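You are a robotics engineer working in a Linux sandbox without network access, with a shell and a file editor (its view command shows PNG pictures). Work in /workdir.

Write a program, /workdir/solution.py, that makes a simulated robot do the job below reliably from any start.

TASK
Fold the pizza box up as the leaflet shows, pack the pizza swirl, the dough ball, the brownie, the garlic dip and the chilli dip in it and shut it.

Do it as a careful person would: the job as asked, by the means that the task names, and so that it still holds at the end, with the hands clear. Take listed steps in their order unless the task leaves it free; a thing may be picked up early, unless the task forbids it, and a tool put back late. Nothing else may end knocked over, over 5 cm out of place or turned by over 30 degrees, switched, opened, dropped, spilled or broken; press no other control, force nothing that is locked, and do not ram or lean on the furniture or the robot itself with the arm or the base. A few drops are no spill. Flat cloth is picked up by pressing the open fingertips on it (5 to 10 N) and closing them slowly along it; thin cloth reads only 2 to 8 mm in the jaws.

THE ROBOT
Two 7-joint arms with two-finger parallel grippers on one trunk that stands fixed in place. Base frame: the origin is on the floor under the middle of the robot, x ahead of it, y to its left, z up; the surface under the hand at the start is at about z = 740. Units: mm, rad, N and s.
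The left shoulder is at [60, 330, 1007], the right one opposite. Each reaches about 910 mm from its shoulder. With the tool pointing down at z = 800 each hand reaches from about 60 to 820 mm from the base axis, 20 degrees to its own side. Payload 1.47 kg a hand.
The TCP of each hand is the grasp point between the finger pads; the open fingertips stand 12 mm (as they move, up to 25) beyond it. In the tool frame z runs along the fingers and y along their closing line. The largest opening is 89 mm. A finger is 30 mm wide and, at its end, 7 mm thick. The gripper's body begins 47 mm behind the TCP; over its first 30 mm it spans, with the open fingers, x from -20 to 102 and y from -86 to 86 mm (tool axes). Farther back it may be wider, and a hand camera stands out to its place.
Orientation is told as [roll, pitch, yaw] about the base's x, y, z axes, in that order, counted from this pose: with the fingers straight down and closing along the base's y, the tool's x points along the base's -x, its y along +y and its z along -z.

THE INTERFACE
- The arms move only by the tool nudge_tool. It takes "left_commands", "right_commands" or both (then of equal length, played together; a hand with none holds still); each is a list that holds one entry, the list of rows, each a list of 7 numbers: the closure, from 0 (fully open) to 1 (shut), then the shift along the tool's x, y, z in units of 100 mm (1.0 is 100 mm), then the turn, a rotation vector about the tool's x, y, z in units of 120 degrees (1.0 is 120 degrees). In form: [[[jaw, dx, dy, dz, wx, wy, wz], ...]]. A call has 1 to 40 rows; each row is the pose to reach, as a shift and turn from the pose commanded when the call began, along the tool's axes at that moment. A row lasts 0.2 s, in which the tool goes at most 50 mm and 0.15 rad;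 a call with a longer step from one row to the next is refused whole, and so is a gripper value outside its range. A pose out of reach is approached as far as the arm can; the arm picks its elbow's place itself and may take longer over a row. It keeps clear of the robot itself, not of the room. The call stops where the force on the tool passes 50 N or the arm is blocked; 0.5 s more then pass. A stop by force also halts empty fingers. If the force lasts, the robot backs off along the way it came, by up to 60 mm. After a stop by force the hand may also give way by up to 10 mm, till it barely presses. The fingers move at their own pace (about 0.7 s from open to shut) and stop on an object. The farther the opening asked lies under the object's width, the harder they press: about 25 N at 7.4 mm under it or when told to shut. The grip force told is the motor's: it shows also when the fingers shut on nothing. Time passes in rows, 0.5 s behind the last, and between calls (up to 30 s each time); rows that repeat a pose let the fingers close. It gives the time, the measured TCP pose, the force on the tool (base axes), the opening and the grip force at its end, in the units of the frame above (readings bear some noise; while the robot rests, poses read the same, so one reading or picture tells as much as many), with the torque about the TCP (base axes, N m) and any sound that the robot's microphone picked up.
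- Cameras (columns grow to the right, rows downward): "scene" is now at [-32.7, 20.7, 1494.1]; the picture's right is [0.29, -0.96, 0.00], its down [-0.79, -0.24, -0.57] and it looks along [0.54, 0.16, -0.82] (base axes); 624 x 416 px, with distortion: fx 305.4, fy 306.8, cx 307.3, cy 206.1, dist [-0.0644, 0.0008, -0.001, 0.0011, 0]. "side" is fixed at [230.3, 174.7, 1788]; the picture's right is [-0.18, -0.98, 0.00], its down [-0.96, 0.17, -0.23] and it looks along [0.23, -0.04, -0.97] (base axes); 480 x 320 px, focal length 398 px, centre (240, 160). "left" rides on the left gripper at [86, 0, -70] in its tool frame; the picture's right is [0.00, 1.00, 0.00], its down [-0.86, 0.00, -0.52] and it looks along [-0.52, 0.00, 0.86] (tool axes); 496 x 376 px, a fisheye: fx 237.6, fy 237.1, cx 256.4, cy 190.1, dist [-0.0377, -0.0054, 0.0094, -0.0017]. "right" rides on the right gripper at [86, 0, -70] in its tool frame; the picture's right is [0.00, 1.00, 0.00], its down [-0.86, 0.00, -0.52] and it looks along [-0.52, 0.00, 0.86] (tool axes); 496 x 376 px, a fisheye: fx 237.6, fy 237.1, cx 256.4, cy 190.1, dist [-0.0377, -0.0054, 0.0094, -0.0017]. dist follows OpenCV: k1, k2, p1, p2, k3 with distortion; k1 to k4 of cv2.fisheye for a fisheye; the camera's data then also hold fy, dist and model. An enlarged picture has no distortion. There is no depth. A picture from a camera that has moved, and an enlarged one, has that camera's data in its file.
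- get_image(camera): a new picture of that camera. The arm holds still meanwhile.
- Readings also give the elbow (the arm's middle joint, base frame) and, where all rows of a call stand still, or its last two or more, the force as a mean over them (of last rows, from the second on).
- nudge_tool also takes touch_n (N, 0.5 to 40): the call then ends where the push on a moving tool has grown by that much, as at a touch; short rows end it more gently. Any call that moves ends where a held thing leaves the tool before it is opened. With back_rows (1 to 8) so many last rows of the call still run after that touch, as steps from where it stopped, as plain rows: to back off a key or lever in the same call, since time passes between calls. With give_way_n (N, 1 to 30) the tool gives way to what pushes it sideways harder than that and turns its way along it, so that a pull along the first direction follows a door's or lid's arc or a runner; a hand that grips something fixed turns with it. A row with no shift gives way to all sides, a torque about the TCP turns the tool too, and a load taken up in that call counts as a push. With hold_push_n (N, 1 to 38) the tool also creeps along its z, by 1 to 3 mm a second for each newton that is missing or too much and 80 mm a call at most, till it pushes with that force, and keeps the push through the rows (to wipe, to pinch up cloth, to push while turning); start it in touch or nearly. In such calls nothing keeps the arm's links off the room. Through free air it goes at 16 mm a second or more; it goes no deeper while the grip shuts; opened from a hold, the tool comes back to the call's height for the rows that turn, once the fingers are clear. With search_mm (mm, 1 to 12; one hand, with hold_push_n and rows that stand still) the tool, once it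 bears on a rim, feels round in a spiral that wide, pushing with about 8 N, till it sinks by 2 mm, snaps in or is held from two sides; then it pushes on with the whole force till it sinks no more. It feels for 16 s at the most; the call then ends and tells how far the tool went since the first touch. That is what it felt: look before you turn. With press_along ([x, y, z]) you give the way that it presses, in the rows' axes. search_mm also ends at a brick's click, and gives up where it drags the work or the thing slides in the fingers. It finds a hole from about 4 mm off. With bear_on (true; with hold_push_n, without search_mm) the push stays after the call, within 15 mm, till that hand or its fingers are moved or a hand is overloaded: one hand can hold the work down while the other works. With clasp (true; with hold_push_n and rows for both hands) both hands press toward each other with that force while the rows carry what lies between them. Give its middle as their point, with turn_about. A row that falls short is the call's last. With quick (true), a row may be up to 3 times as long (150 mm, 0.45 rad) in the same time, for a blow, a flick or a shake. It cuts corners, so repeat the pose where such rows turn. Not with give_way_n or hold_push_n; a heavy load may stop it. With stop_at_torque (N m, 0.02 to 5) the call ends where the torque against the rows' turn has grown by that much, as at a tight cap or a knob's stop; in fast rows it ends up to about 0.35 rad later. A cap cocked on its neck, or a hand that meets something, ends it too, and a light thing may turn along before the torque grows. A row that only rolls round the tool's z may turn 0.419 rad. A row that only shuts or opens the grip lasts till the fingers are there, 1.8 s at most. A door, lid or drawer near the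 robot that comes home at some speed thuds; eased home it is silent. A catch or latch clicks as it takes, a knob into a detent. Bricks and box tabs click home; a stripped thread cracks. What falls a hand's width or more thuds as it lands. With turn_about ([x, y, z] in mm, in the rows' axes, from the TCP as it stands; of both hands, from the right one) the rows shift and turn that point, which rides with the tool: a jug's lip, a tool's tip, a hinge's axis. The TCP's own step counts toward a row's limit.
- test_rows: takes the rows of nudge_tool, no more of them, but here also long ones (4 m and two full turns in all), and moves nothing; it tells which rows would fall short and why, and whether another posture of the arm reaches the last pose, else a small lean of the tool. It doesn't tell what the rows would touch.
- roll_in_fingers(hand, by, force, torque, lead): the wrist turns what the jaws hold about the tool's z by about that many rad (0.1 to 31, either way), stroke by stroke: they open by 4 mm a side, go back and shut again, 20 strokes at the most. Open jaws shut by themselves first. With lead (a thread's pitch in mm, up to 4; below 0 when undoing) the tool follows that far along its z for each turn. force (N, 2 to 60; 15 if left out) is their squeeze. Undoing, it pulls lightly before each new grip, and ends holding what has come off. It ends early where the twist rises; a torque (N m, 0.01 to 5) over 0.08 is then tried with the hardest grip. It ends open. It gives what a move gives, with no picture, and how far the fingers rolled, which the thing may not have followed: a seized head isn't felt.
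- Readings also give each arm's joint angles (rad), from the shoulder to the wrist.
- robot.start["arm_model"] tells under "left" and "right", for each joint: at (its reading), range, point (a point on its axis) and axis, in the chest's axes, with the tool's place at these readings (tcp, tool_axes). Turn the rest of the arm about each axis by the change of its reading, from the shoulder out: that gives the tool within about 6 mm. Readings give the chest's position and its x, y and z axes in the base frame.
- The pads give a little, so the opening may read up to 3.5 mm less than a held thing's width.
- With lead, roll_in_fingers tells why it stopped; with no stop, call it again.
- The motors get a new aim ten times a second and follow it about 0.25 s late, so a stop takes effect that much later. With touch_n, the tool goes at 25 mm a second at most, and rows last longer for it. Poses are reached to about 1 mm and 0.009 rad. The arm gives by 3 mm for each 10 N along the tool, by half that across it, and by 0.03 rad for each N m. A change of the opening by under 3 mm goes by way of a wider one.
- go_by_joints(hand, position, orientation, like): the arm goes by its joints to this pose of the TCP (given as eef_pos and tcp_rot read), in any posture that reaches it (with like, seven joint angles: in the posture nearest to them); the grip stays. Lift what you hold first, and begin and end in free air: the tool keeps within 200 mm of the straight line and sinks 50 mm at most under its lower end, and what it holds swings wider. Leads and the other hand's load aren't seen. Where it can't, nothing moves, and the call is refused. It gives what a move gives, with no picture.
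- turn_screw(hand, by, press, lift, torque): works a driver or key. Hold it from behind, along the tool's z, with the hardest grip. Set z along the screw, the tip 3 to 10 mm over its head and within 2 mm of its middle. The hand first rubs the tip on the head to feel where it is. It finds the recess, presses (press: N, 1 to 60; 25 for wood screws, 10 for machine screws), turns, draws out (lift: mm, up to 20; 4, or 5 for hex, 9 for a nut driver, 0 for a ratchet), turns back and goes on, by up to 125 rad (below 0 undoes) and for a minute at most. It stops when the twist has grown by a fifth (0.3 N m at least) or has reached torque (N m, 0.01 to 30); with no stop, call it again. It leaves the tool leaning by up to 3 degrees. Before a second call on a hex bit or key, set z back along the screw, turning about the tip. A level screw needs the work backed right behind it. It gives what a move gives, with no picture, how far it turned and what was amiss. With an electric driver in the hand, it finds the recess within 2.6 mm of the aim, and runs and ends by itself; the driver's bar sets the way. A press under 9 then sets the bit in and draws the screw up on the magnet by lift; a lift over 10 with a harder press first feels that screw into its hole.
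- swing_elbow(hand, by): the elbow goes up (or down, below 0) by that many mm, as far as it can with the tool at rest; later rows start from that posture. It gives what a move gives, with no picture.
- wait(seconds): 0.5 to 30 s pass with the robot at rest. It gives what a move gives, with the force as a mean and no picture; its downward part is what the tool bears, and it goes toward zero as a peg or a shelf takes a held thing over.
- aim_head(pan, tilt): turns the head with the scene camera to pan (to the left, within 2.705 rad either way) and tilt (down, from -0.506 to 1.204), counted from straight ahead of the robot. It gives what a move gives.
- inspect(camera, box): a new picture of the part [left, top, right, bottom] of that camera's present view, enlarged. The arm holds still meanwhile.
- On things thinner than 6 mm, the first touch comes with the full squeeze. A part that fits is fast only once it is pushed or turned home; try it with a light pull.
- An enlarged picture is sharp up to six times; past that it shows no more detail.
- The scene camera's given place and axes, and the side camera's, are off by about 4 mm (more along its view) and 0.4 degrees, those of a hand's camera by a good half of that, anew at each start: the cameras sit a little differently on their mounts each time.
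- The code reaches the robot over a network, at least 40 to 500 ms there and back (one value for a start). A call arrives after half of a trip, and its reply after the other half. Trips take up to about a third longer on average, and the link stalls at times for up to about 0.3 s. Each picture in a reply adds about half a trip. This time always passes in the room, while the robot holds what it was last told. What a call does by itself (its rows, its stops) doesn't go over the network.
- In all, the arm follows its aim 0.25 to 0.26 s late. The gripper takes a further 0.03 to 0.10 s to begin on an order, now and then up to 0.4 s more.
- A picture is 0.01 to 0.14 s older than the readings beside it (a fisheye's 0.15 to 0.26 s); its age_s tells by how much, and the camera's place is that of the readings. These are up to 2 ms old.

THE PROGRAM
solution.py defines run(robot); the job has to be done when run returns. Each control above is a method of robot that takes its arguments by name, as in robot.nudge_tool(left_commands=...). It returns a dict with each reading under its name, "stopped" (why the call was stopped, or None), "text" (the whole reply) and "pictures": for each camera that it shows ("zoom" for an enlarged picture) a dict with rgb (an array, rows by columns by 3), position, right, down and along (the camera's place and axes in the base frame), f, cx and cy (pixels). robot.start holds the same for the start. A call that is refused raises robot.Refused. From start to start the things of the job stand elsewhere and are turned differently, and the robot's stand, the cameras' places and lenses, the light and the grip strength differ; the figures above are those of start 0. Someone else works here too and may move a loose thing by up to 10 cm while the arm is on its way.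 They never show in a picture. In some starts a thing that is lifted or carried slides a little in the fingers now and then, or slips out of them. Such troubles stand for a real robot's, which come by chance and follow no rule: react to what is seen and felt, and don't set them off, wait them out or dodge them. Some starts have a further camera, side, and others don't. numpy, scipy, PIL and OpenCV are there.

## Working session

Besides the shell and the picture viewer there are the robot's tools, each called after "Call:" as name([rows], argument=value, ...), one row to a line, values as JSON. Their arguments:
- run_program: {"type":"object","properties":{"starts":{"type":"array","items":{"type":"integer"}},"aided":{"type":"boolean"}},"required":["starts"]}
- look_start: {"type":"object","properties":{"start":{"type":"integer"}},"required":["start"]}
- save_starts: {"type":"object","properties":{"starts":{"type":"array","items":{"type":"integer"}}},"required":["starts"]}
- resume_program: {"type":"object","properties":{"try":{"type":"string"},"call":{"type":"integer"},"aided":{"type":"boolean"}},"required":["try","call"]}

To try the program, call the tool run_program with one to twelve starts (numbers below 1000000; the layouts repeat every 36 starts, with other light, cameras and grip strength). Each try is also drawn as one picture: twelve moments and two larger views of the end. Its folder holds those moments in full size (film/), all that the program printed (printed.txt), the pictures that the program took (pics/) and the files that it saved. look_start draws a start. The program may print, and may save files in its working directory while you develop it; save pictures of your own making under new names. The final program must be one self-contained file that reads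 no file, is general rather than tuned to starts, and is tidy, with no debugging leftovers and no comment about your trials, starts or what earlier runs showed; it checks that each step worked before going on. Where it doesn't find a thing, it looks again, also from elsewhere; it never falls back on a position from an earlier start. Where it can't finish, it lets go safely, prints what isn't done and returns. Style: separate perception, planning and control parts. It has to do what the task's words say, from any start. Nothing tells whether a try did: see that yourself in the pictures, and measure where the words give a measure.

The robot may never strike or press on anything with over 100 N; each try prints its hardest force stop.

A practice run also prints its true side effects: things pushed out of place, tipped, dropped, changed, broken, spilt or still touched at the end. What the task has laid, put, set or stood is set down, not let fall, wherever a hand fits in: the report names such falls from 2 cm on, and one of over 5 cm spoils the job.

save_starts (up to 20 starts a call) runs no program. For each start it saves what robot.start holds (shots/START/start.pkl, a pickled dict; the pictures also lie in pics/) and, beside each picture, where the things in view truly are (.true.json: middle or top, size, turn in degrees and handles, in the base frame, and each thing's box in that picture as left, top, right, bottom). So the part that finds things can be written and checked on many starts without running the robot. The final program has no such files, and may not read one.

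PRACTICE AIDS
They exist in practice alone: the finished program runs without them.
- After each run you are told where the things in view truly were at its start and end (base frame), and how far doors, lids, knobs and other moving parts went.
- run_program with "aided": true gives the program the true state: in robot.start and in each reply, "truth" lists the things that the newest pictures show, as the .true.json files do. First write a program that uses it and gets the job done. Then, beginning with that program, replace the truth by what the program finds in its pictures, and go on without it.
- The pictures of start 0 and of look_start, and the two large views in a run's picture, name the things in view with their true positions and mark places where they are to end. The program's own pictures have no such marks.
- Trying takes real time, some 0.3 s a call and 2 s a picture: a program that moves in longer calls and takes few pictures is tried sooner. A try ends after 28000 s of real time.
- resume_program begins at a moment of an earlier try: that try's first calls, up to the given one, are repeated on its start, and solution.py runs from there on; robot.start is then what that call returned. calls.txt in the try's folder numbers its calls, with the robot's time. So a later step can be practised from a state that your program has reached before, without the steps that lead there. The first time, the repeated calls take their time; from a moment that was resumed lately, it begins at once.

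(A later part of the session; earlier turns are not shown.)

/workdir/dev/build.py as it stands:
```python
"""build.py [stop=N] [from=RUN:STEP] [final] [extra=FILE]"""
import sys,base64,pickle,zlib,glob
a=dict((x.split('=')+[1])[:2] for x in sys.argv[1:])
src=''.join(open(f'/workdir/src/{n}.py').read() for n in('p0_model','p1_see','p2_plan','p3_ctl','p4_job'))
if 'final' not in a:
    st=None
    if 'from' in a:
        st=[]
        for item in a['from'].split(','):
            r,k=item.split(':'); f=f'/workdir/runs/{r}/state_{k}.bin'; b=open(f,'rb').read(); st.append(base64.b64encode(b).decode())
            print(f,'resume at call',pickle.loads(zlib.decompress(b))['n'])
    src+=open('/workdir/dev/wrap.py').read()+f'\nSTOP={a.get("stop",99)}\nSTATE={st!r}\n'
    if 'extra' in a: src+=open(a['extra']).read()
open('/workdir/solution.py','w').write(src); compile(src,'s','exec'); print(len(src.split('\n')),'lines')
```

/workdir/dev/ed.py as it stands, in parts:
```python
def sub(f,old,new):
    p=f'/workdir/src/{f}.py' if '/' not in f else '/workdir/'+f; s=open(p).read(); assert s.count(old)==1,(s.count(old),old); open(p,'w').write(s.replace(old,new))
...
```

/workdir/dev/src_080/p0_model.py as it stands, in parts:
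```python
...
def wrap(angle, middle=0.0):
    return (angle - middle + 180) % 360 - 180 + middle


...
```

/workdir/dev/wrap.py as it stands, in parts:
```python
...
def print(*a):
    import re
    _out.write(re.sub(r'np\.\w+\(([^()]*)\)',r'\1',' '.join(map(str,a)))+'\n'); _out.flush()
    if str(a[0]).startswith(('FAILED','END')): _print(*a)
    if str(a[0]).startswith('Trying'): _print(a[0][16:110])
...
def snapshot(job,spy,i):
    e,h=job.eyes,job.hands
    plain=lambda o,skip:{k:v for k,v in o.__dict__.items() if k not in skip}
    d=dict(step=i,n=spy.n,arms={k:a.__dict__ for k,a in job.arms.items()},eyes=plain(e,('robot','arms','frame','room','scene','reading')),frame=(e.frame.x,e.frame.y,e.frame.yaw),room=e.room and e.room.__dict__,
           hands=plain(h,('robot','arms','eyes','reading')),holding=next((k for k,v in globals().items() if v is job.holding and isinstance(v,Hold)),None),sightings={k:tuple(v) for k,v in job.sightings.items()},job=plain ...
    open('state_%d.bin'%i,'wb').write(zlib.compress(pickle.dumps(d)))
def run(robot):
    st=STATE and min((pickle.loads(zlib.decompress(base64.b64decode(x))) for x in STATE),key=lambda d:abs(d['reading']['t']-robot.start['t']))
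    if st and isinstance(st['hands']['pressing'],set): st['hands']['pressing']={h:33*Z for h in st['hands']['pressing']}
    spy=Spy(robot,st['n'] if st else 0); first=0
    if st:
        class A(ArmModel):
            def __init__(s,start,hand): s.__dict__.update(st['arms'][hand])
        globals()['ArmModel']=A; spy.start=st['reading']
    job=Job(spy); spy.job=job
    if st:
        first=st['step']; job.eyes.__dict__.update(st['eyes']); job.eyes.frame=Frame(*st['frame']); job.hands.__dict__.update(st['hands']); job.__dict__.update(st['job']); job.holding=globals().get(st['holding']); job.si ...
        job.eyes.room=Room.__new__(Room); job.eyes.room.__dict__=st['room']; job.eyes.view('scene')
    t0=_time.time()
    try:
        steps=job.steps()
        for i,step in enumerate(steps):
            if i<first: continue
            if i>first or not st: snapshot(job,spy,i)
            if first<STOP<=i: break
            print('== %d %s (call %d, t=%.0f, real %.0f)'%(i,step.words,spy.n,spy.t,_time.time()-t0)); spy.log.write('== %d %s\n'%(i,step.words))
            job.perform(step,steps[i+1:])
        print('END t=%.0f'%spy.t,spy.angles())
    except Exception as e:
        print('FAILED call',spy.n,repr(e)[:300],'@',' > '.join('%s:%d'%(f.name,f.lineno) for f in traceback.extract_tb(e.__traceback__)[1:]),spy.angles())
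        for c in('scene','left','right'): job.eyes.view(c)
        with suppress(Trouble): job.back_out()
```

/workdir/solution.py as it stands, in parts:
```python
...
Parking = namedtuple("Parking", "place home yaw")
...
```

Call:
run_program(starts=[13,49,32,68,27], aided=true)

```text
start 13: the program ran to its end; ended at 244 s after 159 calls; force stops 1, the hardest at 50 N; side effects: red towel was pushed out of place; yellow cloth was pushed out of place; picture: runs/081_start13/film.png
truly, at the start (base frame, mm): pizza box middle [413.0, 51.0, 741.0], turned 167.0 degrees; pizza swirl middle [550.0, 451.0, 761.0], turned -101.0 degrees; pizza box inside top [413.0, 49.0, 743.0], turned 167.0 degrees; dough ball middle [456.0, 468.0, 764.0], turned -61.0 degrees; brownie middle [363.0, 486.0, 760.0], turned -93.0 degrees; garlic dip middle [489.0, 383.0, 762.0], turned 79.0 degrees; chilli dip middle [395.0, 401.0, 762.0], turned 99.0 degrees; pizza box left side middle [528.0, 24.0, 741.0], turned to -0.0 degrees (shut 90.0, open 0.0); white serving board middle [449.0, 429.0, 745.0], turned 79.0 degrees; pizza box front wall middle [441.0, 171.0, 742.0], turned to 0.1 degrees (shut 90.0, open 0.0); pizza box back wall middle [385.0, -69.0, 742.0], turned to 0.0 degrees (shut 90.0, open 0.0); pizza box left front ear middle [556.0, 144.0, 742.0], turned to 0.1 degrees (shut 90.0, open 0.0); pizza box left back ear middle [501.0, -95.0, 742.0], turned to 0.0 degrees (shut 90.0, open 0.0); pizza box wall top middle [448.0, 200.0, 742.0], turned to -0.0 degrees (shut 90.0, open 0.0); pizza box right side middle [298.0, 77.0, 741.0], turned to 0.0 degrees (shut 90.0, open 0.0); pizza box inner wall middle [454.0, 229.0, 742.0], turned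 to -0.0 degrees (shut 90.0, open 0.0)
truly, at the end (base frame, mm): pizza box middle [417.0, 50.0, 741.0], turned 167.0 degrees; pizza swirl middle [550.0, 451.0, 761.0], turned -101.0 degrees; pizza box inside top [417.0, 48.0, 743.0], turned 167.0 degrees; dough ball middle [456.0, 468.0, 764.0], turned -61.0 degrees; brownie middle [363.0, 486.0, 760.0], turned -93.0 degrees; garlic dip middle [489.0, 383.0, 762.0], turned 79.0 degrees; chilli dip middle [395.0, 401.0, 762.0], turned 99.0 degrees; pizza box lid middle [365.0, -185.0, 741.0], turned to -0.0 degrees (shut 90.0, open 0.0); pizza box inner wall middle [457.0, 228.0, 742.0], turned to 0.0 degrees (shut 90.0, open 0.0); pizza box right front ear middle [329.0, 195.0, 742.0], turned to 0.3 degrees (shut 90.0, open 0.0); pizza box wall top middle [451.0, 200.0, 742.0], turned to 0.0 degrees (shut 90.0, open 0.0); pizza box left lid wing middle [469.0, -212.0, 742.0], turned to 0.6 degrees (shut 90.0, open 0.0); pizza box front wall middle [444.0, 170.0, 742.0], turned to 0.1 degrees (shut 90.0, open 0.0); pizza box back wall middle [390.0, -70.0, 741.0], turned to 0.0 degrees (shut 90.0, open 0.0); pizza box lid flap middle [340.0, -295.0, 748.0], turned to 16.3 degrees (shut 90.0, open 0.0); pizza box right lid wing middle [258.0, -165.0, 742.0], turned to 0.9 degrees (shut 90.0, open 0.0)
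truly, parts that move: pizza box left side turns from 90 (shut) to 0 (open) degrees: -0 at the start, -0 to 0.1 on the way, 0.1 at the end; pizza box front wall turns from 90 (shut) to 0 (open) degrees: 0.1 at the start, 0.1 to 0.2 on the way, 0.1 at the end; pizza box back wall turns from 90 (shut) to 0 (open) degrees: 0 at the start, -0.7 to 2 on the way, 0 at the end; pizza box left front ear turns from 90 (shut) to 0 (open) degrees: 0.1 at the start, 0.1 to 0.1 on the way, 0.1 at the end; pizza box left back ear turns from 90 (shut) to 0 (open) degrees: 0 at the start, 0 to 0.1 on the way, 0.1 at the end; pizza box wall top turns from 90 (shut) to 0 (open) degrees: -0 at the start, -0 to -0 on the way, 0 at the end; pizza box right side turns from 90 (shut) to 0 (open) degrees: 0 at the start, 0 to 0.8 on the way, 0.7 at the end; pizza box inner wall turns from 90 (shut) to 0 (open) degrees: -0 at the start, -0 to -0 on the way, 0 at the end
get the cloth off the blank: stopped in row 2 (left hand): the force on the tool passed its li
FAILED call 154 PicklingError("Can't pickle <class '<run_path>.Parking'>: import of module '<run_path>' failed") @ snapshot:1974 k3=16 Nw=1

start 49: the program ran to its end; ended at 158 s after 115 calls; force stops 1, the hardest at 50 N; side effects: yellow cloth was pushed out of place; picture: runs/081_start49/film.png
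truly, at the start (base frame, mm): pizza box middle [413.0, 51.0, 741.0], turned 167.0 degrees; pizza swirl middle [550.0, 451.0, 761.0], turned -101.0 degrees; pizza box inside top [413.0, 49.0, 743.0], turned 167.0 degrees; dough ball middle [456.0, 468.0, 764.0], turned -61.0 degrees; brownie middle [363.0, 486.0, 760.0], turned -93.0 degrees; garlic dip middle [489.0, 383.0, 762.0], turned 79.0 degrees; chilli dip middle [395.0, 401.0, 762.0], turned 99.0 degrees; pizza box left side middle [528.0, 24.0, 741.0], turned to -0.0 degrees (shut 90.0, open 0.0); pizza box back wall middle [385.0, -69.0, 742.0], turned to 0.0 degrees (shut 90.0, open 0.0); pizza box left back ear middle [501.0, -95.0, 742.0], turned to 0.0 degrees (shut 90.0, open 0.0); pizza box front wall middle [441.0, 171.0, 742.0], turned to 0.1 degrees (shut 90.0, open 0.0); pizza box left front ear middle [556.0, 144.0, 742.0], turned to 0.1 degrees (shut 90.0, open 0.0); pizza box right side middle [298.0, 77.0, 741.0], turned to 0.0 degrees (shut 90.0, open 0.0); pizza box wall top middle [448.0, 200.0, 742.0], turned to -0.0 degrees (shut 90.0, open 0.0); pizza box right back ear middle [271.0, -42.0, 741.0], turned to 0.0 degrees (shut 90.0, open 0.0); pizza box lid middle [359.0, -184.0, 743.0], turned to 0.8 degrees (shut 90.0, open 0.0)
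truly, at the end (base frame, mm): pizza box middle [417.0, 46.0, 741.0], turned 167.0 degrees; pizza swirl middle [550.0, 451.0, 761.0], turned -101.0 degrees; pizza box inside top [417.0, 45.0, 743.0], turned 167.0 degrees; dough ball middle [456.0, 468.0, 764.0], turned -61.0 degrees; brownie middle [363.0, 486.0, 760.0], turned -93.0 degrees; garlic dip middle [489.0, 383.0, 762.0], turned 79.0 degrees; chilli dip middle [395.0, 401.0, 762.0], turned 99.0 degrees; pizza box lid middle [365.0, -189.0, 743.0], turned to 0.6 degrees (shut 90.0, open 0.0); pizza box inner wall middle [457.0, 225.0, 742.0], turned to 0.0 degrees (shut 90.0, open 0.0); pizza box right front ear middle [329.0, 192.0, 742.0], turned to 0.1 degrees (shut 90.0, open 0.0); pizza box wall top middle [451.0, 196.0, 742.0], turned to 0.0 degrees (shut 90.0, open 0.0); pizza box left lid wing middle [469.0, -216.0, 743.0], turned to 1.3 degrees (shut 90.0, open 0.0); pizza box front wall middle [444.0, 167.0, 742.0], turned to 0.1 degrees (shut 90.0, open 0.0); pizza box back wall middle [390.0, -74.0, 742.0], turned to 0.0 degrees (shut 90.0, open 0.0); pizza box lid flap middle [340.0, -298.0, 752.0], turned to 23.0 degrees (shut 90.0, open 0.0); pizza box right lid wing middle [259.0, -169.0, 743.0], turned to 0.9 degrees (shut 90.0, open 0.0)
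truly, parts that move: pizza box left side turns from 90 (shut) to 0 (open) degrees: -0 at the start, -0 to 0.1 on the way, 0.1 at the end; pizza box back wall turns from 90 (shut) to 0 (open) degrees: 0 at the start, -0.3 to 1.8 on the way, 0 at the end; pizza box left back ear turns from 90 (shut) to 0 (open) degrees: 0 at the start, 0 to 0.4 on the way, 0.4 at the end; pizza box front wall turns from 90 (shut) to 0 (open) degrees: 0.1 at the start, 0.1 to 0.1 on the way, 0.1 at the end; pizza box left front ear turns from 90 (shut) to 0 (open) degrees: 0.1 at the start, 0.1 to 0.1 on the way, 0.1 at the end; pizza box right side turns from 90 (shut) to 0 (open) degrees: 0 at the start, 0 to 0.7 on the way, 0.7 at the end; pizza box wall top turns from 90 (shut) to 0 (open) degrees: -0 at the start, -0 to 0.1 on the way, 0 at the end; pizza box right back ear turns from 90 (shut) to 0 (open) degrees: 0 at the start, 0 to 0.3 on the way, 0.3 at the end
get the cloth off the blank: stopped in row 2 (left hand): the force on the tool passed its li
FAILED call 110 PicklingError("Can't pickle <class '<run_path>.Parking'>: import of module '<run_path>' failed") @ snapshot:1974 k3=23 Fw=1 Nw=1

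start 32: the program ran to its end; ended at 176 s after 129 calls; force stops 1, the hardest at 50 N; side effects: red towel was pushed out of place; picture: runs/081_start32/film.png
truly, at the start (base frame, mm): pizza box middle [482.0, 163.0, 741.0], turned 177.0 degrees; pizza swirl middle [474.0, 575.0, 761.0], turned -85.0 degrees; pizza box inside top [482.0, 161.0, 743.0], turned 177.0 degrees; dough ball middle [379.0, 567.0, 764.0], turned -45.0 degrees; brownie middle [285.0, 559.0, 760.0], turned -77.0 degrees; garlic dip middle [434.0, 493.0, 762.0], turned 95.0 degrees; chilli dip middle [338.0, 486.0, 762.0], turned 115.0 degrees; white serving board middle [383.0, 527.0, 745.0], turned 95.0 degrees; pizza box left back ear middle [593.0, 34.0, 741.0], turned to 0.0 degrees (shut 90.0, open 0.0); pizza box back wall middle [476.0, 40.0, 742.0], turned to 0.1 degrees (shut 90.0, open 0.0); pizza box left lid wing middle [577.0, -87.0, 743.0], turned to -0.0 degrees (shut 90.0, open 0.0); pizza box lid middle [469.0, -78.0, 743.0], turned to 0.7 degrees (shut 90.0, open 0.0); pizza box inner wall middle [491.0, 345.0, 742.0], turned to 0.0 degrees (shut 90.0, open 0.0); pizza box wall top middle [490.0, 316.0, 742.0], turned to 0.0 degrees (shut 90.0, open 0.0); pizza box left side middle [600.0, 157.0, 741.0], turned to 0.0 degrees (shut 90.0, open 0.0); pizza box right front ear middle [370.0, 291.0, 742.0], turned to 0.0 degrees (shut 90.0, open 0.0)
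truly, at the end (base frame, mm): pizza box middle [495.0, 166.0, 742.0], turned 179.0 degrees; pizza swirl middle [474.0, 575.0, 761.0], turned -85.0 degrees; pizza box inside top [495.0, 164.0, 743.0], turned 179.0 degrees; dough ball middle [379.0, 567.0, 764.0], turned -45.0 degrees; brownie middle [285.0, 559.0, 760.0], turned -77.0 degrees; garlic dip middle [434.0, 493.0, 762.0], turned 95.0 degrees; chilli dip middle [338.0, 486.0, 762.0], turned 115.0 degrees; pizza box lid middle [489.0, -75.0, 741.0], turned to 0.0 degrees (shut 90.0, open 0.0); pizza box inner wall middle [499.0, 349.0, 742.0], turned to 0.0 degrees (shut 90.0, open 0.0); pizza box wall top middle [498.0, 319.0, 742.0], turned to 0.0 degrees (shut 90.0, open 0.0); pizza box front wall middle [497.0, 289.0, 742.0], turned to 0.0 degrees (shut 90.0, open 0.0); pizza box right lid wing middle [381.0, -76.0, 742.0], turned to 0.4 degrees (shut 90.0, open 0.0); pizza box lid flap middle [487.0, -184.0, 755.0], turned to 38.7 degrees (shut 90.0, open 0.0); pizza box right front ear middle [379.0, 291.0, 742.0], turned to 0.3 degrees (shut 90.0, open 0.0); pizza box back wall middle [492.0, 43.0, 742.0], turned to -0.0 degrees (shut 90.0, open 0.0); pizza box left lid wing middle [597.0, -81.0, 742.0], turned to 0.8 degrees (shut 90.0, open 0.0)
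truly, parts that move: pizza box left back ear turns from 90 (shut) to 0 (open) degrees: 0 at the start, 0 to 0.1 on the way, 0.1 at the end; pizza box back wall turns from 90 (shut) to 0 (open) degrees: 0.1 at the start, -0.2 to 1.9 on the way, -0 at the end; pizza box left lid wing turns from 90 (shut) to 0 (open) degrees: -0 at the start, -0 to 0.8 on the way, 0.8 at the end; pizza box lid turns from 90 (shut) to 0 (open) degrees: 0.7 at the start, -0.3 to 12.8 on the way, 0 at the end; pizza box inner wall turns from 90 (shut) to 0 (open) degrees: 0 at the start, 0 to 0 on the way, 0 at the end; pizza box wall top turns from 90 (shut) to 0 (open) degrees: 0 at the start, 0 to 0 on the way, 0 at the end; pizza box left side turns from 90 (shut) to 0 (open) degrees: 0 at the start, 0 to 0.2 on the way, 0.2 at the end; pizza box right front ear turns from 90 (shut) to 0 (open) degrees: 0 at the start, 0 to 0.4 on the way, 0.3 at the end
get the cloth off the blank: stopped in row 2 (left hand): the force on the tool passed its li
FAILED call 125 PicklingError("Can't pickle <class '<run_path>.Parking'>: import of module '<run_path>' failed") @ snapshot:1974 k3=39 Fw=1

start 68: the program ran to its end; ended at 211 s after 138 calls; force stops 1, the hardest at 50 N; side effects: red towel was pushed out of place; picture: runs/081_start68/film.png
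truly, at the start (base frame, mm): pizza box middle [482.0, 163.0, 741.0], turned 177.0 degrees; pizza swirl middle [474.0, 575.0, 761.0], turned -85.0 degrees; pizza box inside top [482.0, 161.0, 743.0], turned 177.0 degrees; dough ball middle [379.0, 567.0, 764.0], turned -45.0 degrees; brownie middle [285.0, 559.0, 760.0], turned -77.0 degrees; garlic dip middle [434.0, 493.0, 762.0], turned 95.0 degrees; chilli dip middle [338.0, 486.0, 762.0], turned 115.0 degrees; pizza box right back ear middle [358.0, 46.0, 742.0], turned to 0.0 degrees (shut 90.0, open 0.0); pizza box right side middle [364.0, 169.0, 741.0], turned to 0.0 degrees (shut 90.0, open 0.0); pizza box back wall middle [476.0, 40.0, 742.0], turned to 0.1 degrees (shut 90.0, open 0.0); pizza box right lid wing middle [361.0, -76.0, 743.0], turned to -0.0 degrees (shut 90.0, open 0.0); pizza box right front ear middle [370.0, 291.0, 742.0], turned to 0.0 degrees (shut 90.0, open 0.0); white serving board middle [383.0, 527.0, 745.0], turned 95.0 degrees; pizza box lid middle [469.0, -78.0, 743.0], turned to 0.7 degrees (shut 90.0, open 0.0); pizza box left back ear middle [593.0, 34.0, 741.0], turned to 0.0 degrees (shut 90.0, open 0.0); pizza box left side middle [600.0, 157.0, 741.0], turned to 0.0 degrees (shut 90.0, open 0.0)
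truly, at the end (base frame, mm): pizza box middle [487.0, 154.0, 741.0], turned 179.0 degrees; pizza swirl middle [474.0, 575.0, 761.0], turned -85.0 degrees; pizza box inside top [487.0, 152.0, 743.0], turned 179.0 degrees; dough ball middle [379.0, 567.0, 764.0], turned -45.0 degrees; brownie middle [285.0, 559.0, 760.0], turned -77.0 degrees; garlic dip middle [434.0, 493.0, 762.0], turned 95.0 degrees; chilli dip middle [338.0, 486.0, 762.0], turned 115.0 degrees; pizza box lid middle [481.0, -88.0, 741.0], turned to -0.0 degrees (shut 90.0, open 0.0); pizza box inner wall middle [491.0, 336.0, 742.0], turned to -0.0 degrees (shut 90.0, open 0.0); pizza box wall top middle [490.0, 307.0, 742.0], turned to -0.0 degrees (shut 90.0, open 0.0); pizza box front wall middle [489.0, 277.0, 742.0], turned to 0.2 degrees (shut 90.0, open 0.0); pizza box right lid wing middle [373.0, -89.0, 742.0], turned to 0.5 degrees (shut 90.0, open 0.0); pizza box right front ear middle [371.0, 279.0, 742.0], turned to 0.2 degrees (shut 90.0, open 0.0); pizza box back wall middle [484.0, 30.0, 741.0], turned to -0.0 degrees (shut 90.0, open 0.0); pizza box lid flap middle [478.0, -200.0, 749.0], turned to 19.7 degrees (shut 90.0, open 0.0); pizza box left lid wing middle [589.0, -94.0, 742.0], turned to 1.3 degrees (shut 90.0, open 0.0)
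truly, parts that move: pizza box right back ear turns from 90 (shut) to 0 (open) degrees: 0 at the start, 0 to 0.5 on the way, 0.4 at the end; pizza box right side turns from 90 (shut) to 0 (open) degrees: 0 at the start, 0 to 0.2 on the way, 0.2 at the end; pizza box back wall turns from 90 (shut) to 0 (open) degrees: 0.1 at the start, -0.6 to 1.4 on the way, -0 at the end; pizza box right lid wing turns from 90 (shut) to 0 (open) degrees: -0 at the start, -0 to 0.5 on the way, 0.5 at the end; pizza box right front ear turns from 90 (shut) to 0 (open) degrees: 0 at the start, 0 to 0.3 on the way, 0.2 at the end; pizza box lid turns from 90 (shut) to 0 (open) degrees: 0.7 at the start, -0.2 to 14.7 on the way, -0 at the end; pizza box left back ear turns from 90 (shut) to 0 (open) degrees: 0 at the start, 0 to 0.4 on the way, 0.4 at the end; pizza box left side turns from 90 (shut) to 0 (open) degrees: 0 at the start, 0 to 0.3 on the way, 0.3 at the end
get the cloth off the blank: stopped in row 1 (left hand): the force on the tool passed its li
FAILED call 134 PicklingError("Can't pickle <class '<run_path>.Parking'>: import of module '<run_path>' failed") @ snapshot:1974 k3=20 Fw=1

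start 27: the program ran to its end; ended at 85 s after 62 calls; force stops 0; side effects: red towel was pushed out of place; picture: runs/081_start27/film.png
truly, at the start (base frame, mm): pizza box middle [468.0, 181.0, 742.0], turned -155.0 degrees; pizza swirl middle [454.0, 508.0, 761.0], turned 90.0 degrees; pizza box inside top [469.0, 179.0, 743.0], turned -155.0 degrees; dough ball middle [549.0, 508.0, 764.0], turned 130.0 degrees; brownie middle [644.0, 509.0, 760.0], turned 98.0 degrees; garlic dip middle [501.0, 586.0, 762.0], turned -90.0 degrees; chilli dip middle [597.0, 587.0, 762.0], turned -70.0 degrees; pizza box right back ear middle [413.0, 20.0, 742.0], turned to 0.0 degrees (shut 90.0, open 0.0); pizza box right side middle [361.0, 131.0, 742.0], turned to -0.0 degrees (shut 90.0, open 0.0); pizza box back wall middle [521.0, 69.0, 742.0], turned to -0.0 degrees (shut 90.0, open 0.0); pizza box right lid wing middle [474.0, -87.0, 742.0], turned to -0.0 degrees (shut 90.0, open 0.0); pizza box inner wall middle [391.0, 346.0, 742.0], turned to -0.0 degrees (shut 90.0, open 0.0); pizza box right front ear middle [310.0, 242.0, 742.0], turned to 0.0 degrees (shut 90.0, open 0.0); white serving board middle [549.0, 548.0, 745.0], turned -90.0 degrees; pizza box wall top middle [403.0, 319.0, 742.0], turned to -0.0 degrees (shut 90.0, open 0.0); pizza box lid middle [571.0, -38.0, 742.0], turned to 0.5 degrees (shut 90.0, open 0.0)
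truly, at the end (base frame, mm): pizza box middle [469.0, 181.0, 742.0], turned -155.0 degrees; pizza swirl middle [454.0, 508.0, 761.0], turned 90.0 degrees; pizza box inside top [470.0, 179.0, 743.0], turned -155.0 degrees; dough ball middle [549.0, 508.0, 764.0], turned 130.0 degrees; brownie middle [644.0, 509.0, 760.0], turned 98.0 degrees; garlic dip middle [501.0, 586.0, 762.0], turned -90.0 degrees; chilli dip middle [597.0, 587.0, 762.0], turned -70.0 degrees; pizza box right lid wing middle [475.0, -87.0, 742.0], turned to -0.0 degrees (shut 90.0, open 0.0); pizza box inner wall middle [392.0, 346.0, 742.0], turned to -0.0 degrees (shut 90.0, open 0.0); pizza box wall top middle [404.0, 319.0, 742.0], turned to -0.0 degrees (shut 90.0, open 0.0); pizza box right back ear middle [414.0, 20.0, 742.0], turned to 0.1 degrees (shut 90.0, open 0.0); pizza box front wall middle [417.0, 292.0, 742.0], turned to 0.0 degrees (shut 90.0, open 0.0); pizza box left front ear middle [524.0, 342.0, 742.0], turned to 0.0 degrees (shut 90.0, open 0.0); pizza box lid middle [571.0, -38.0, 742.0], turned to 0.3 degrees (shut 90.0, open 0.0); pizza box back wall middle [521.0, 69.0, 741.0], turned to -0.0 degrees (shut 90.0, open 0.0); pizza box right front ear middle [310.0, 242.0, 742.0], turned to 0.0 degrees (shut 90.0, open 0.0)
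truly, parts that move: pizza box right back ear turns from 90 (shut) to 0 (open) degrees: 0 at the start, 0 to 0.1 on the way, 0.1 at the end; pizza box right side turns from 90 (shut) to 0 (open) degrees: -0 at the start, -0 to 0.1 on the way, 0.1 at the end; pizza box back wall turns from 90 (shut) to 0 (open) degrees: -0 at the start, -0 to -0 on the way, -0 at the end; pizza box right lid wing turns from 90 (shut) to 0 (open) degrees: -0 at the start, -0 to -0 on the way, -0 at the end; pizza box inner wall turns from 90 (shut) to 0 (open) degrees: -0 at the start, -0 to -0 on the way, -0 at the end; pizza box right front ear turns from 90 (shut) to 0 (open) degrees: 0 at the start, 0 to 0 on the way, 0 at the end; pizza box wall top turns from 90 (shut) to 0 (open) degrees: -0 at the start, -0 to -0 on the way, -0 at the end; pizza box lid turns from 90 (shut) to 0 (open) degrees: 0.5 at the start, 0.3 to 1.5 on the way, 0.3 at the end
FAILED call 59 PicklingError("Can't pickle <class '<run_path>.Parking'>: import of module '<run_path>' failed") @ snapshot:1974
```

```bash
cd /workdir && python - <<'EOF'
exec(open('/workdir/dev/ed.py').read())
sub('dev/wrap.py',"job=plain(job,('robot','arms','eyes','hands','sightings','holding')),","parkings=[tuple(p) for p in job.parkings],job=plain(job,('robot','arms','eyes','hands','sightings','holding','parkings')),")
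sub('dev/wrap.py',"job.holding=globals().get(st['holding']);","job.holding=globals().get(st['holding']); job.parkings=[Parking(*p) for p in st.get('parkings',[])];")
EOF
python dev/build.py final; cat src/p0_model.py; sed -n 1,97p src/p1_see.py; python - <<'EOF'
import re,ast
s=open('/workdir/solution.py').read(); t=ast.parse(s)
names=set()
for n in ast.walk(t):
    if isinstance(n,(ast.FunctionDef,ast.ClassDef)): names.add(n.name)
    if isinstance(n,ast.Name) and isinstance(n.ctx,ast.Store): names.add(n.id)
    if isinstance(n,ast.Attribute) and isinstance(n.ctx,ast.Store): names.add(n.attr)
    if isinstance(n,(ast.Import,ast.ImportFrom)): names|={a.asname or a.name for a in n.names}
print([n for n in names if len(re.findall(r'\b'+n+r'\b',s))<2]); print(max(map(len,s.split('\n'))), [l for l in s.split('\n') if 'print(' in l])
EOF
for s in 13 49 32 68; do grep "cloth (\|survey True" runs/081_start$s/out.txt | sed -E 's/array//g; s/ +/ /g' | cut -c1-170; echo; done
```

```text
1906 lines
"""Fold a flat pizza box, pack five things in it and shut it, with two arms.

The file has five parts: models (card, arms), perception, planning, control and the job.

Box frame: origin on the table under the middle of the box's floor, Y toward the front wall,
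X toward the far side wall, Z up. Lengths are in mm, angles in degrees, forces in N.
"""
import re
from collections import namedtuple
from contextlib import contextmanager, suppress
from functools import partial

import cv2
import numpy as np
from scipy.ndimage import maximum_filter1d
from scipy.optimize import least_squares
from scipy.spatial.transform import Rotation

# =============================================================================================
# Models
# =============================================================================================

HANDS = ("left", "right")
OTHER = {"left": "right", "right": "left"}
TABLE_Z = 740.0
CARD = 3.0
X, Y, Z = np.eye(3)


class Trouble(Exception):
    """A step did not work."""


class OutOfReach(Trouble):
    """A hand fell short of its pose."""


def vec(*values):
    return np.array(values, float)


def sin(angle):
    return np.sin(np.radians(angle))


def cos(angle):
    return np.cos(np.radians(angle))


def unit(v):
    return v / np.maximum(np.linalg.norm(v, axis=-1, keepdims=True), 1e-9)


def turn(axis, angle):
    return Rotation.from_rotvec(np.asarray(axis) * np.radians(angle)).as_matrix()


def wrap(angle, middle=0.0):
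    return (angle - middle + 180) % 360 - 180 + middle


class Frame:
    """A place and a heading on the table."""

    def __init__(self, x=0.0, y=0.0, yaw=0.0):
        self.x, self.y, self.yaw = x, y, yaw
        self.origin = vec(x, y, TABLE_Z)
        self.axes = turn(Z, yaw)

    def to_base(self, points):
        return np.asarray(points, float) @ self.axes.T + self.origin

    def from_base(self, points):
        return (np.asarray(points, float) - self.origin) @ self.axes

    def gap(self, other):
        """How far the two frames' boxes lie apart, the turn counted at the lid."""
        return np.hypot(self.x - other.x, self.y - other.y) + 4 * abs(wrap(self.yaw - other.yaw))


class Panel:
    """One flat piece of the blank, with the crease that joins it to its parent."""

    def __init__(self, parent, hinge, out, outline):
        self.parent, self.hinge, self.out = parent, vec(*hinge, CARD / 2), out
        self.outline = np.array(outline, float)
        self.length = np.max((self.outline - self.hinge[:2]) @ out[:2])
        sense = np.sign(cv2.contourArea(self.outline.astype(np.float32), True))
        rim, normal = [], []
        for a, b in zip(self.outline, np.roll(self.outline, -1, 0)):
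            count = max(1, round(np.linalg.norm(b - a) / 4))
            along = unit(b - a)
            rim += [a + (b - a) * (i + 0.5) / count for i in range(count)]
            normal += [sense * vec(along[1], -along[0])] * count
        self.rim = np.c_[rim, np.zeros(len(rim))]
        self.normal = np.c_[normal, np.zeros(len(rim))]
        low, high = self.outline.min(0), self.outline.max(0)
        grid = np.mgrid[low[0] + 2:high[0]:7, low[1] + 2:high[1]:7].reshape(2, -1).T
        inner = [p for p in grid if cv2.pointPolygonTest(self.outline.astype(np.float32), tuple(p), True) > 1.5]
        self.face = np.c_[np.r_[inner, (self.rim - 1.5 * self.normal)[:, :2]], np.full(len(inner) + len(rim), CARD / 2)]


def die_cut():
    """The blank's panels, parents first."""
    def strip(half, y0, y1):
        return [(-half, y0), (half, y0), (half, y1), (-half, y1)]

    tabbed = [(87.2, 206.7), (67, 206.7), (65, 209.8), (36, 209.8), (34, 206.7)]
    panels = {
        "floor": Panel(None, (0, 0), Y, strip(91.5, -96.5, 96.5)),
        "front wall": Panel("floor", (0, 96.5), Y, strip(92.5, 96.5, 149.5)),
        "wall top": Panel("front wall", (0, 149.5), Y, strip(88.7, 149.5, 156.3)),
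        "inner wall": Panel("wall top", (0, 156.3), Y, [(-87.2, 156.3), (87.2, 156.3)] + tabbed + [(-x, y) for x, y in tabbed[::-1]]),
        "back wall": Panel("floor", (0, -96.5), -Y, strip(91.4, -149.7, -96.5)),
        "lid": Panel("back wall", (0, -149.7), -Y, strip(88.2, -333, -149.7)),
        "flap": Panel("lid", (0, -333), -Y, [(-82, -333), (82, -333), (70.5, -377.5), (-70.5, -377.5)]),
    }
    side = [(91.5, -93.5), (144.4, -93.5), (144.4, 93.5), (91.5, 93.5)]
    ear = [(94.8, 93.3), (142.4, 93.3), (142.4, 133), (132.6, 153), (94.8, 153)]
    wing = [(87, -156), (97, -158.4), (105, -164.5), (114, -174), (123, -188.5), (131.8, -205), (131.8, -309),
            (87, -326)]
    for name, s in (("far", 1), ("near", -1)):
        panels[f"{name} side"] = Panel("floor", (91.5 * s, 0), s * X, np.multiply(side, (s, 1)))
        panels[f"{name} wing"] = Panel("lid", (87 * s, -260), s * X, np.multiply(wing, (s, 1)))
        for end, e in (("front", 1), ("back", -1)):
            panels[f"{name} {end} ear"] = Panel(f"{name} side", (118 * s, 93.3 * e), e * Y, np.multiply(ear, (s, e)))
    return panels


PANELS = die_cut()


def folded(angles):
    """For each panel, the rotation and shift that carry it from the flat blank to its place."""
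    places = {}
    for name, panel in PANELS.items():
        rot, shift = places.get(panel.parent, (np.eye(3), np.zeros(3)))
        own = turn(np.cross(panel.out, Z), angles.get(name, 0.0))
        places[name] = rot @ own, rot @ (panel.hinge - own @ panel.hinge) + shift
    return places


def placed(places, name, points):
    rot, shift = places[name]
    return points @ rot.T + shift


def carried_by(name):
    """A panel and all that hang on it."""
    return [name] + [n for child, p in PANELS.items() if p.parent == name for n in carried_by(child)]


Food = namedtuple("Food", "length width height")
FOODS = {
    "pizza swirl": Food(53, 53, 23),
    "dough ball": Food(46, 46, 29),
    "brownie": Food(48, 42, 21),
    "garlic dip": Food(47, 47, 24),
    "chilli dip": Food(47, 47, 24),
}
BOARD = 10.0

TOOL_DOWN = np.diag([-1.0, 1.0, -1.0])
FULL_OPENING = 89.0
WRIST = vec(0, 0, -271)
HAND_PARTS = [(WRIST, 55), (vec(86, 0, -90), 30), (vec(-70, 0, -120), 24), (vec(0, 48, -85), 38), (vec(0, -48, -85), 38),
              (vec(0, 55, -45), 20), (vec(0, -55, -45), 20)]
NEAREST, FIRM_REACH, REACH = 230.0, 665.0, 715.0
MOST_YIELD = 32.0


def finger_reach(opening):
    """How far the fingertips stand beyond the TCP: the fingers swing on parallel links."""
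    return np.sqrt(55 ** 2 - (opening / 2 - 9.035) ** 2) - 30.04


class ArmModel:
    """Kinematics and springiness of one arm."""

    JOINT_GIVE = vec(0.8, 1.2, 1.3, 0.8, 1.5, 2.0, 1.0) * 1e-6

    def __init__(self, start, hand):
        model, chest = start["arm_model"][hand], vec(*start["chest position"])
        self.zero, self.axes = vec(*model["at"]), unit(np.array(model["axis"], float))
        self.points = np.array(model["point"]) + chest
        self.tcp = vec(*model["tcp"]) + chest
        self.shoulder = self.points[0]

    def chain(self, joints):
        """The joints' axes and points, and the TCP, at these joint angles."""
        rot, shift, axes, points = np.eye(3), np.zeros(3), [], []
        for axis, point, change in zip(self.axes, self.points, np.array(joints) - self.zero):
            axes.append(rot @ axis)
            points.append(rot @ point + shift)
            step = Rotation.from_rotvec(axes[-1] * change).as_matrix()
            rot, shift = step @ rot, step @ (shift - points[-1]) + points[-1]
        return np.array(axes), np.array(points), rot @ self.tcp + shift

    def unrolled(self, joints):
        """Joint angles that leave the tool where it is and take the roll out of the upper arm."""
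        joints = np.array(joints)
        for steps_left in range(20, 0, -1):
            axes, points, tcp = self.chain(joints)
            idle = np.linalg.svd(np.r_[np.cross(axes, tcp - points).T / 300, axes.T])[2][-1]
            joints -= idle * np.clip(joints[2] / idle[2] / steps_left, -0.15, 0.15)
        return joints

    def give(self, joints):
        """How far the tool yields to a force, in mm per N, as a matrix in base axes."""
        axes, points, tcp = self.chain(joints)
        jacobian = np.cross(axes, tcp + 22 * unit(tcp - points[6]) - points).T
        return jacobian @ np.diag(self.JOINT_GIVE) @ jacobian.T + 0.2 * np.eye(3)


def tool_pose(reading, hand):
    rot = Rotation.from_euler("xyz", reading[f"{hand}_tcp_rot"]).as_matrix() @ TOOL_DOWN
    return vec(*reading[f"{hand}_eef_pos"]), rot


def robot_capsules(arms, reading):
    """Both arms and grippers as (end, end, radius, owner), for telling what they hide."""
    capsules = []
    for hand, arm in arms.items():
        _, p, _ = arm.chain(reading[f"{hand}_joint angles"])
        tcp, rot = tool_pose(reading, hand)
        half = reading[f"{hand}_width"] / 2
        capsules += [(p[0] - 270 * Z, p[0], 75, None), (p[0], p[3], 85, None), (p[3], p[4], 95, None),
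                     (p[4], p[6], 65, hand)]
        parts = [((0, -35, -72), (0, 35, -72), 38, None), ((0, -25, -120), (0, 25, -120), 42, hand),
                 ((86, 0, -70), (30, 0, -110), 24, hand), ((-70, 0, -100), (-30, 0, -120), 24, hand)]
        for s in (-1, 1):
            parts += [((0, s * (half + 4), 16), (0, s * (half + 8), -20), 19, None),
                      ((0, s * (half + 14), -20), (0, s * (half / 2 + 36), -50), 22, None)]
        capsules += [(tcp + rot @ a, tcp + rot @ b, r, owner) for a, b, r, owner in parts]
    return capsules


# =============================================================================================
# Perception
# =============================================================================================

class View:
    """One picture with its camera. `mounts` holds each camera's estimated mounting error."""

    def __init__(self, camera, picture, reading, arms, mounts):
        self.camera, self.data, self.mounts = camera, picture, mounts
        self.rgb = cv2.GaussianBlur(picture["rgb"].astype(np.float32), (0, 0), 0.7)
        self.warmth = (self.rgb[..., 0] - self.rgb[..., 2]) / (self.rgb.sum(-1) + 15)
        self.axes = np.array([picture[k] for k in ("right", "down", "along")], float)
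        self.position = vec(*picture["position"])
        self.capsules = [c[:3] for c in robot_capsules(arms, reading) if c[3] != camera]

    def rays(self, points):
        error = self.mounts[self.camera]
        return ((points - self.position) @ self.axes.T - error[:3]) @ turn(error[3:], 1)

    def project(self, points):
        x, y, z = np.moveaxis(self.rays(points), -1, 0)
        data = self.data
        if data.get("model") == "fisheye":
            r = np.maximum(np.hypot(x, y), 1e-9)
            t = np.minimum(np.arctan2(r, z), 1.5)
            scale = t * (1 + sum(k * t ** (2 * i + 2) for i, k in enumerate(data["dist"]))) / r
            u, v = x * scale, y * scale
        else:
            u, v = np.clip(x / np.maximum(z, 1), -1.8, 1.8), np.clip(y / np.maximum(z, 1), -1.8, 1.8)
            if "dist" in data:
                k1, k2, p1, p2, k3 = data["dist"]
                r2 = u * u + v * v
                radial = 1 + k1 * r2 + k2 * r2 ** 2 + k3 * r2 ** 3
                u, v = (u * radial + 2 * p1 * u * v + p2 * (r2 + 2 * u * u),
                        v * radial + p1 * (r2 + 2 * v * v) + 2 * p2 * u * v)
        return np.stack([data["f"] * u + data["cx"], data.get("fy", data["f"]) * v + data["cy"]], -1)

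    def pixels_per_mm(self, points):
        return self.data["f"] / np.linalg.norm(points - self.position, axis=-1)

    def sees(self, points):
        """Which points lie in the picture and are not hidden by the robot."""
        size = np.array(self.rgb.shape[1::-1])
        pixels = self.project(points)
        ok = np.all((pixels > 3) & (pixels < size - 4), -1)
        if self.data.get("model") == "fisheye":
            ok &= unit(self.rays(points))[..., 2] > cos(58)
        sight = points - self.position
        length = np.linalg.norm(sight, axis=-1)
        sight = sight / length[..., None]
        for a, b, radius in self.capsules:
            for centre in np.linspace(a, b, int(2 * np.linalg.norm(b - a) / radius) + 2) - self.position:
                depth = np.clip(sight @ centre, 0, length)
                ok &= centre @ centre - 2 * depth * (sight @ centre) + depth ** 2 > radius ** 2
        return ok

    @staticmethod
    def sample(image, pixels):
        grid = pixels.astype(np.float32).reshape(len(pixels), -1, 2)
        values = cv2.remap(image, grid, None, cv2.INTER_LINEAR, borderMode=cv2.BORDER_REPLICATE)
        return values.reshape(pixels.shape[:-1] + image.shape[2:])

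    def cardness(self, frame):
        """A picture that is 1 on brown card and 0 on grey things, scaled by the levels near the box."""
        points = frame.to_base(np.mgrid[-200:200:8, -380:260:8, 2:3].reshape(3, -1).T)
        warmth = self.sample(self.warmth, self.project(points))[self.sees(points)]
        if len(warmth) < 50:
            return np.zeros_like(self.warmth)
        grey = np.percentile(self.warmth[self.rgb.sum(-1) > 100], 10)
        brown = grey + 0.18
        for _ in range(3):
            warm = warmth > (grey + brown) / 2
            grey = np.median(warmth[~warm]) if (~warm).sum() > 20 else grey
            brown = np.median(warmth[warm]) if warm.sum() > 20 else brown
        return (self.warmth - grey) / max(brown - grey, 0.12)

    def colours(self, points):
        """log(R/B), log(R/G) and the log of the brightness at these points."""
        r, g, b = np.moveaxis(np.log(self.sample(self.rgb, self.project(points)) + 4), -1, 0)
        return np.stack([r - b, r - g, (r + g + b) / 3], -1)

    def silhouette(self, frame, angles, names):
        mask, places = np.zeros(self.warmth.shape, np.uint8), folded(angles)
        for name in names:
            for height in (0, CARD):
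                pixels = self.project(frame.to_base(placed(places, name, PANELS[name].rim + height * Z)))
                cv2.fillPoly(mask, [np.round(pixels * 8).astype(np.int32)], 255, shift=3)
        return mask


def table_grid(xs, ys, height):
    """Base-frame points of a level grid; rows run along x."""
    return np.stack(np.broadcast_arrays(xs[:, None], ys[None, :], TABLE_Z + height), -1).astype(float)


[]
134 ['                print(f"Trying again to {step.words}: {trouble}")', '            print(f"Could not {step.words}: {trouble}")', '            print("Not done: " + "; ".join(s.words for s in steps[i:]))', '    print("The box is folded, packed and shut.")']
 survey True [413.3 50.6 -13.1] (602.0, 188.0, [257, 26]) {}
 cloth (([ 28.3, -354. ]), True, ([ 26., -579., 0.]), ([ 26. , -408.9, 0. ]), ([ 346.1, -353.6, 740. ]))
 survey True [417.1 50.8 -12.7] (602.0, 188.0, [9, 22]) {'yellow cloth': [329, -384, 759], 'red-striped towel': [491, -321, 757]}
 cloth (([ 142., -345.]), False, ([ 142., -484., 0.]), ([ 142. , -350.8, 0. ]), ([ 478.8, -322.5, 740. ]))
 survey True [416.9 50.5 -12.6] (600.0, 188.0, [6]) {'yellow cloth': [329, -384, 759], 'red-striped towel': [456, -456, 761]}
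 cloth (([ 6., -399.]), False, ([ 6. , -524.9, 0. ]), ([ 6. , -442.9, 0. ]), ([ 325.8, -382.9, 740. ]))
 survey True [417.2 50.2 -12.6] (602.0, 188.0, []) {'yellow cloth': [322, -472, 760], 'red-striped towel': [456, -456, 761]}

 survey True [413.9 51.1 -13.1] (602.0, 188.0, [262, 12]) {}
 cloth (([ 27.5, -350.7]), True, ([ 22. , -582.3, 0. ]), ([ 22. , -408.1, 0. ]), ([ 342.8, -351.4, 740. ]))
 survey True [417.6 48.2 -12.6] (600.0, 188.0, [19]) {'yellow cloth': [311, -376, 757], 'red-striped towel': [491, -320, 758]}
 cloth (([ 22., -399.]), False, ([ 22. , -526.1, 0. ]), ([ 22. , -429.6, 0. ]), ([ 345.1, -375.8, 740. ]))
 survey True [417.9 47.2 -12.7] (600.0, 188.0, []) {'yellow cloth': [292, -488, 758], 'red-striped towel': [491, -320, 758]}

 survey True [482.4 163.3 -3. ] (704.0, 192.0, [15, 462]) {}
 cloth (([ 45. , -318.2]), True, ([ 42. , -614.8, 0. ]), ([ 42. , -381.8, 0. ]), ([ 504.4, -220.2, 740. ]))
 survey True [491.1 165.8 -3.9] (702.0, 188.0, [4, 354]) {'red-striped towel': [500, -216, 762], 'yellow cloth': [318, -254, 760]}
 cloth (([ 45. , -336.9]), True, ([ 42. , -596.1, 0. ]), ([ 42. , -381.4, 0. ]), ([ 506.9, -217.6, 740. ]))
 survey True [495.3 166.8 -1.3] (704.0, 188.0, []) {'red-striped towel': [466, -481, 763], 'yellow cloth': [318, -254, 760]}

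 survey True [482.1 161.9 -3. ] (700.0, 188.0, [25, 465]) {}
 cloth (([ 45. , -320.9]), True, ([ 42. , -612.1, 0. ]), ([ 42. , -378.2, 0. ]), ([ 504.5, -217.9, 740. ]))
 survey True [486.7 153.1 -1.4] (700.0, 188.0, [5, 382]) {'red-striped towel': [502, -243, 759], 'yellow cloth': [318, -254, 760]}
 cloth (([ 1.8, -340.4]), True, ([ 14. , -592.6, 0. ]), ([ 14. , -385.8, 0. ]), ([ 491.6, -233. , 740. ]))
 survey True [486.9 153.1 -1.3] (700.0, 188.0, [4]) {'red-striped towel': [491, -481, 762], 'yellow cloth': [318, -254, 760]}
```

```bash
cd /workdir && ls && wc -l solution.py src/* && grep -n "class Cloth\|class Parking\|def cloth_on_lid\|def lift_off\|def draw_off\|parkings" src/*.py
```

```text
dev
geo.py
lay0.png
lay1.png
leaf.png
out.txt
pics
rect.png
runs
sheet_scene0.png
sheet_scene1.png
sheet_side0.png
sheet_side1.png
shots
solution.py
src
start0
summ.py
v.png
v2.png
  1905 solution.py
   235 src/p0_model.py
   436 src/p1_see.py
   423 src/p2_plan.py
   345 src/p3_ctl.py
   466 src/p4_job.py
  3810 total
src/p2_plan.py:386:def cloth_on_lid(room, frame, parkings):
src/p2_plan.py:393:        return next((p for p in parkings if abs(frame.from_base(p.home)[0] - points[:, 0].mean()) < 65), None)
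src/p4_job.py:21:        self.parkings, self.sightings, self.packed = [], {}, []
src/p4_job.py:166:            cloth = cloth_on_lid(eyes.room, eyes.frame, self.parkings)
src/p4_job.py:170:            self.parkings = [p for p in self.parkings if p is not cloth.parking] + [cloth.parking]
src/p4_job.py:174:    def draw_off(self, cloth):
src/p4_job.py:178:    def lift_off(self, cloth):
src/p4_job.py:192:        while self.parkings:
src/p4_job.py:193:            place, home, yaw = self.parkings[-1]
src/p4_job.py:195:            self.parkings.pop()
```

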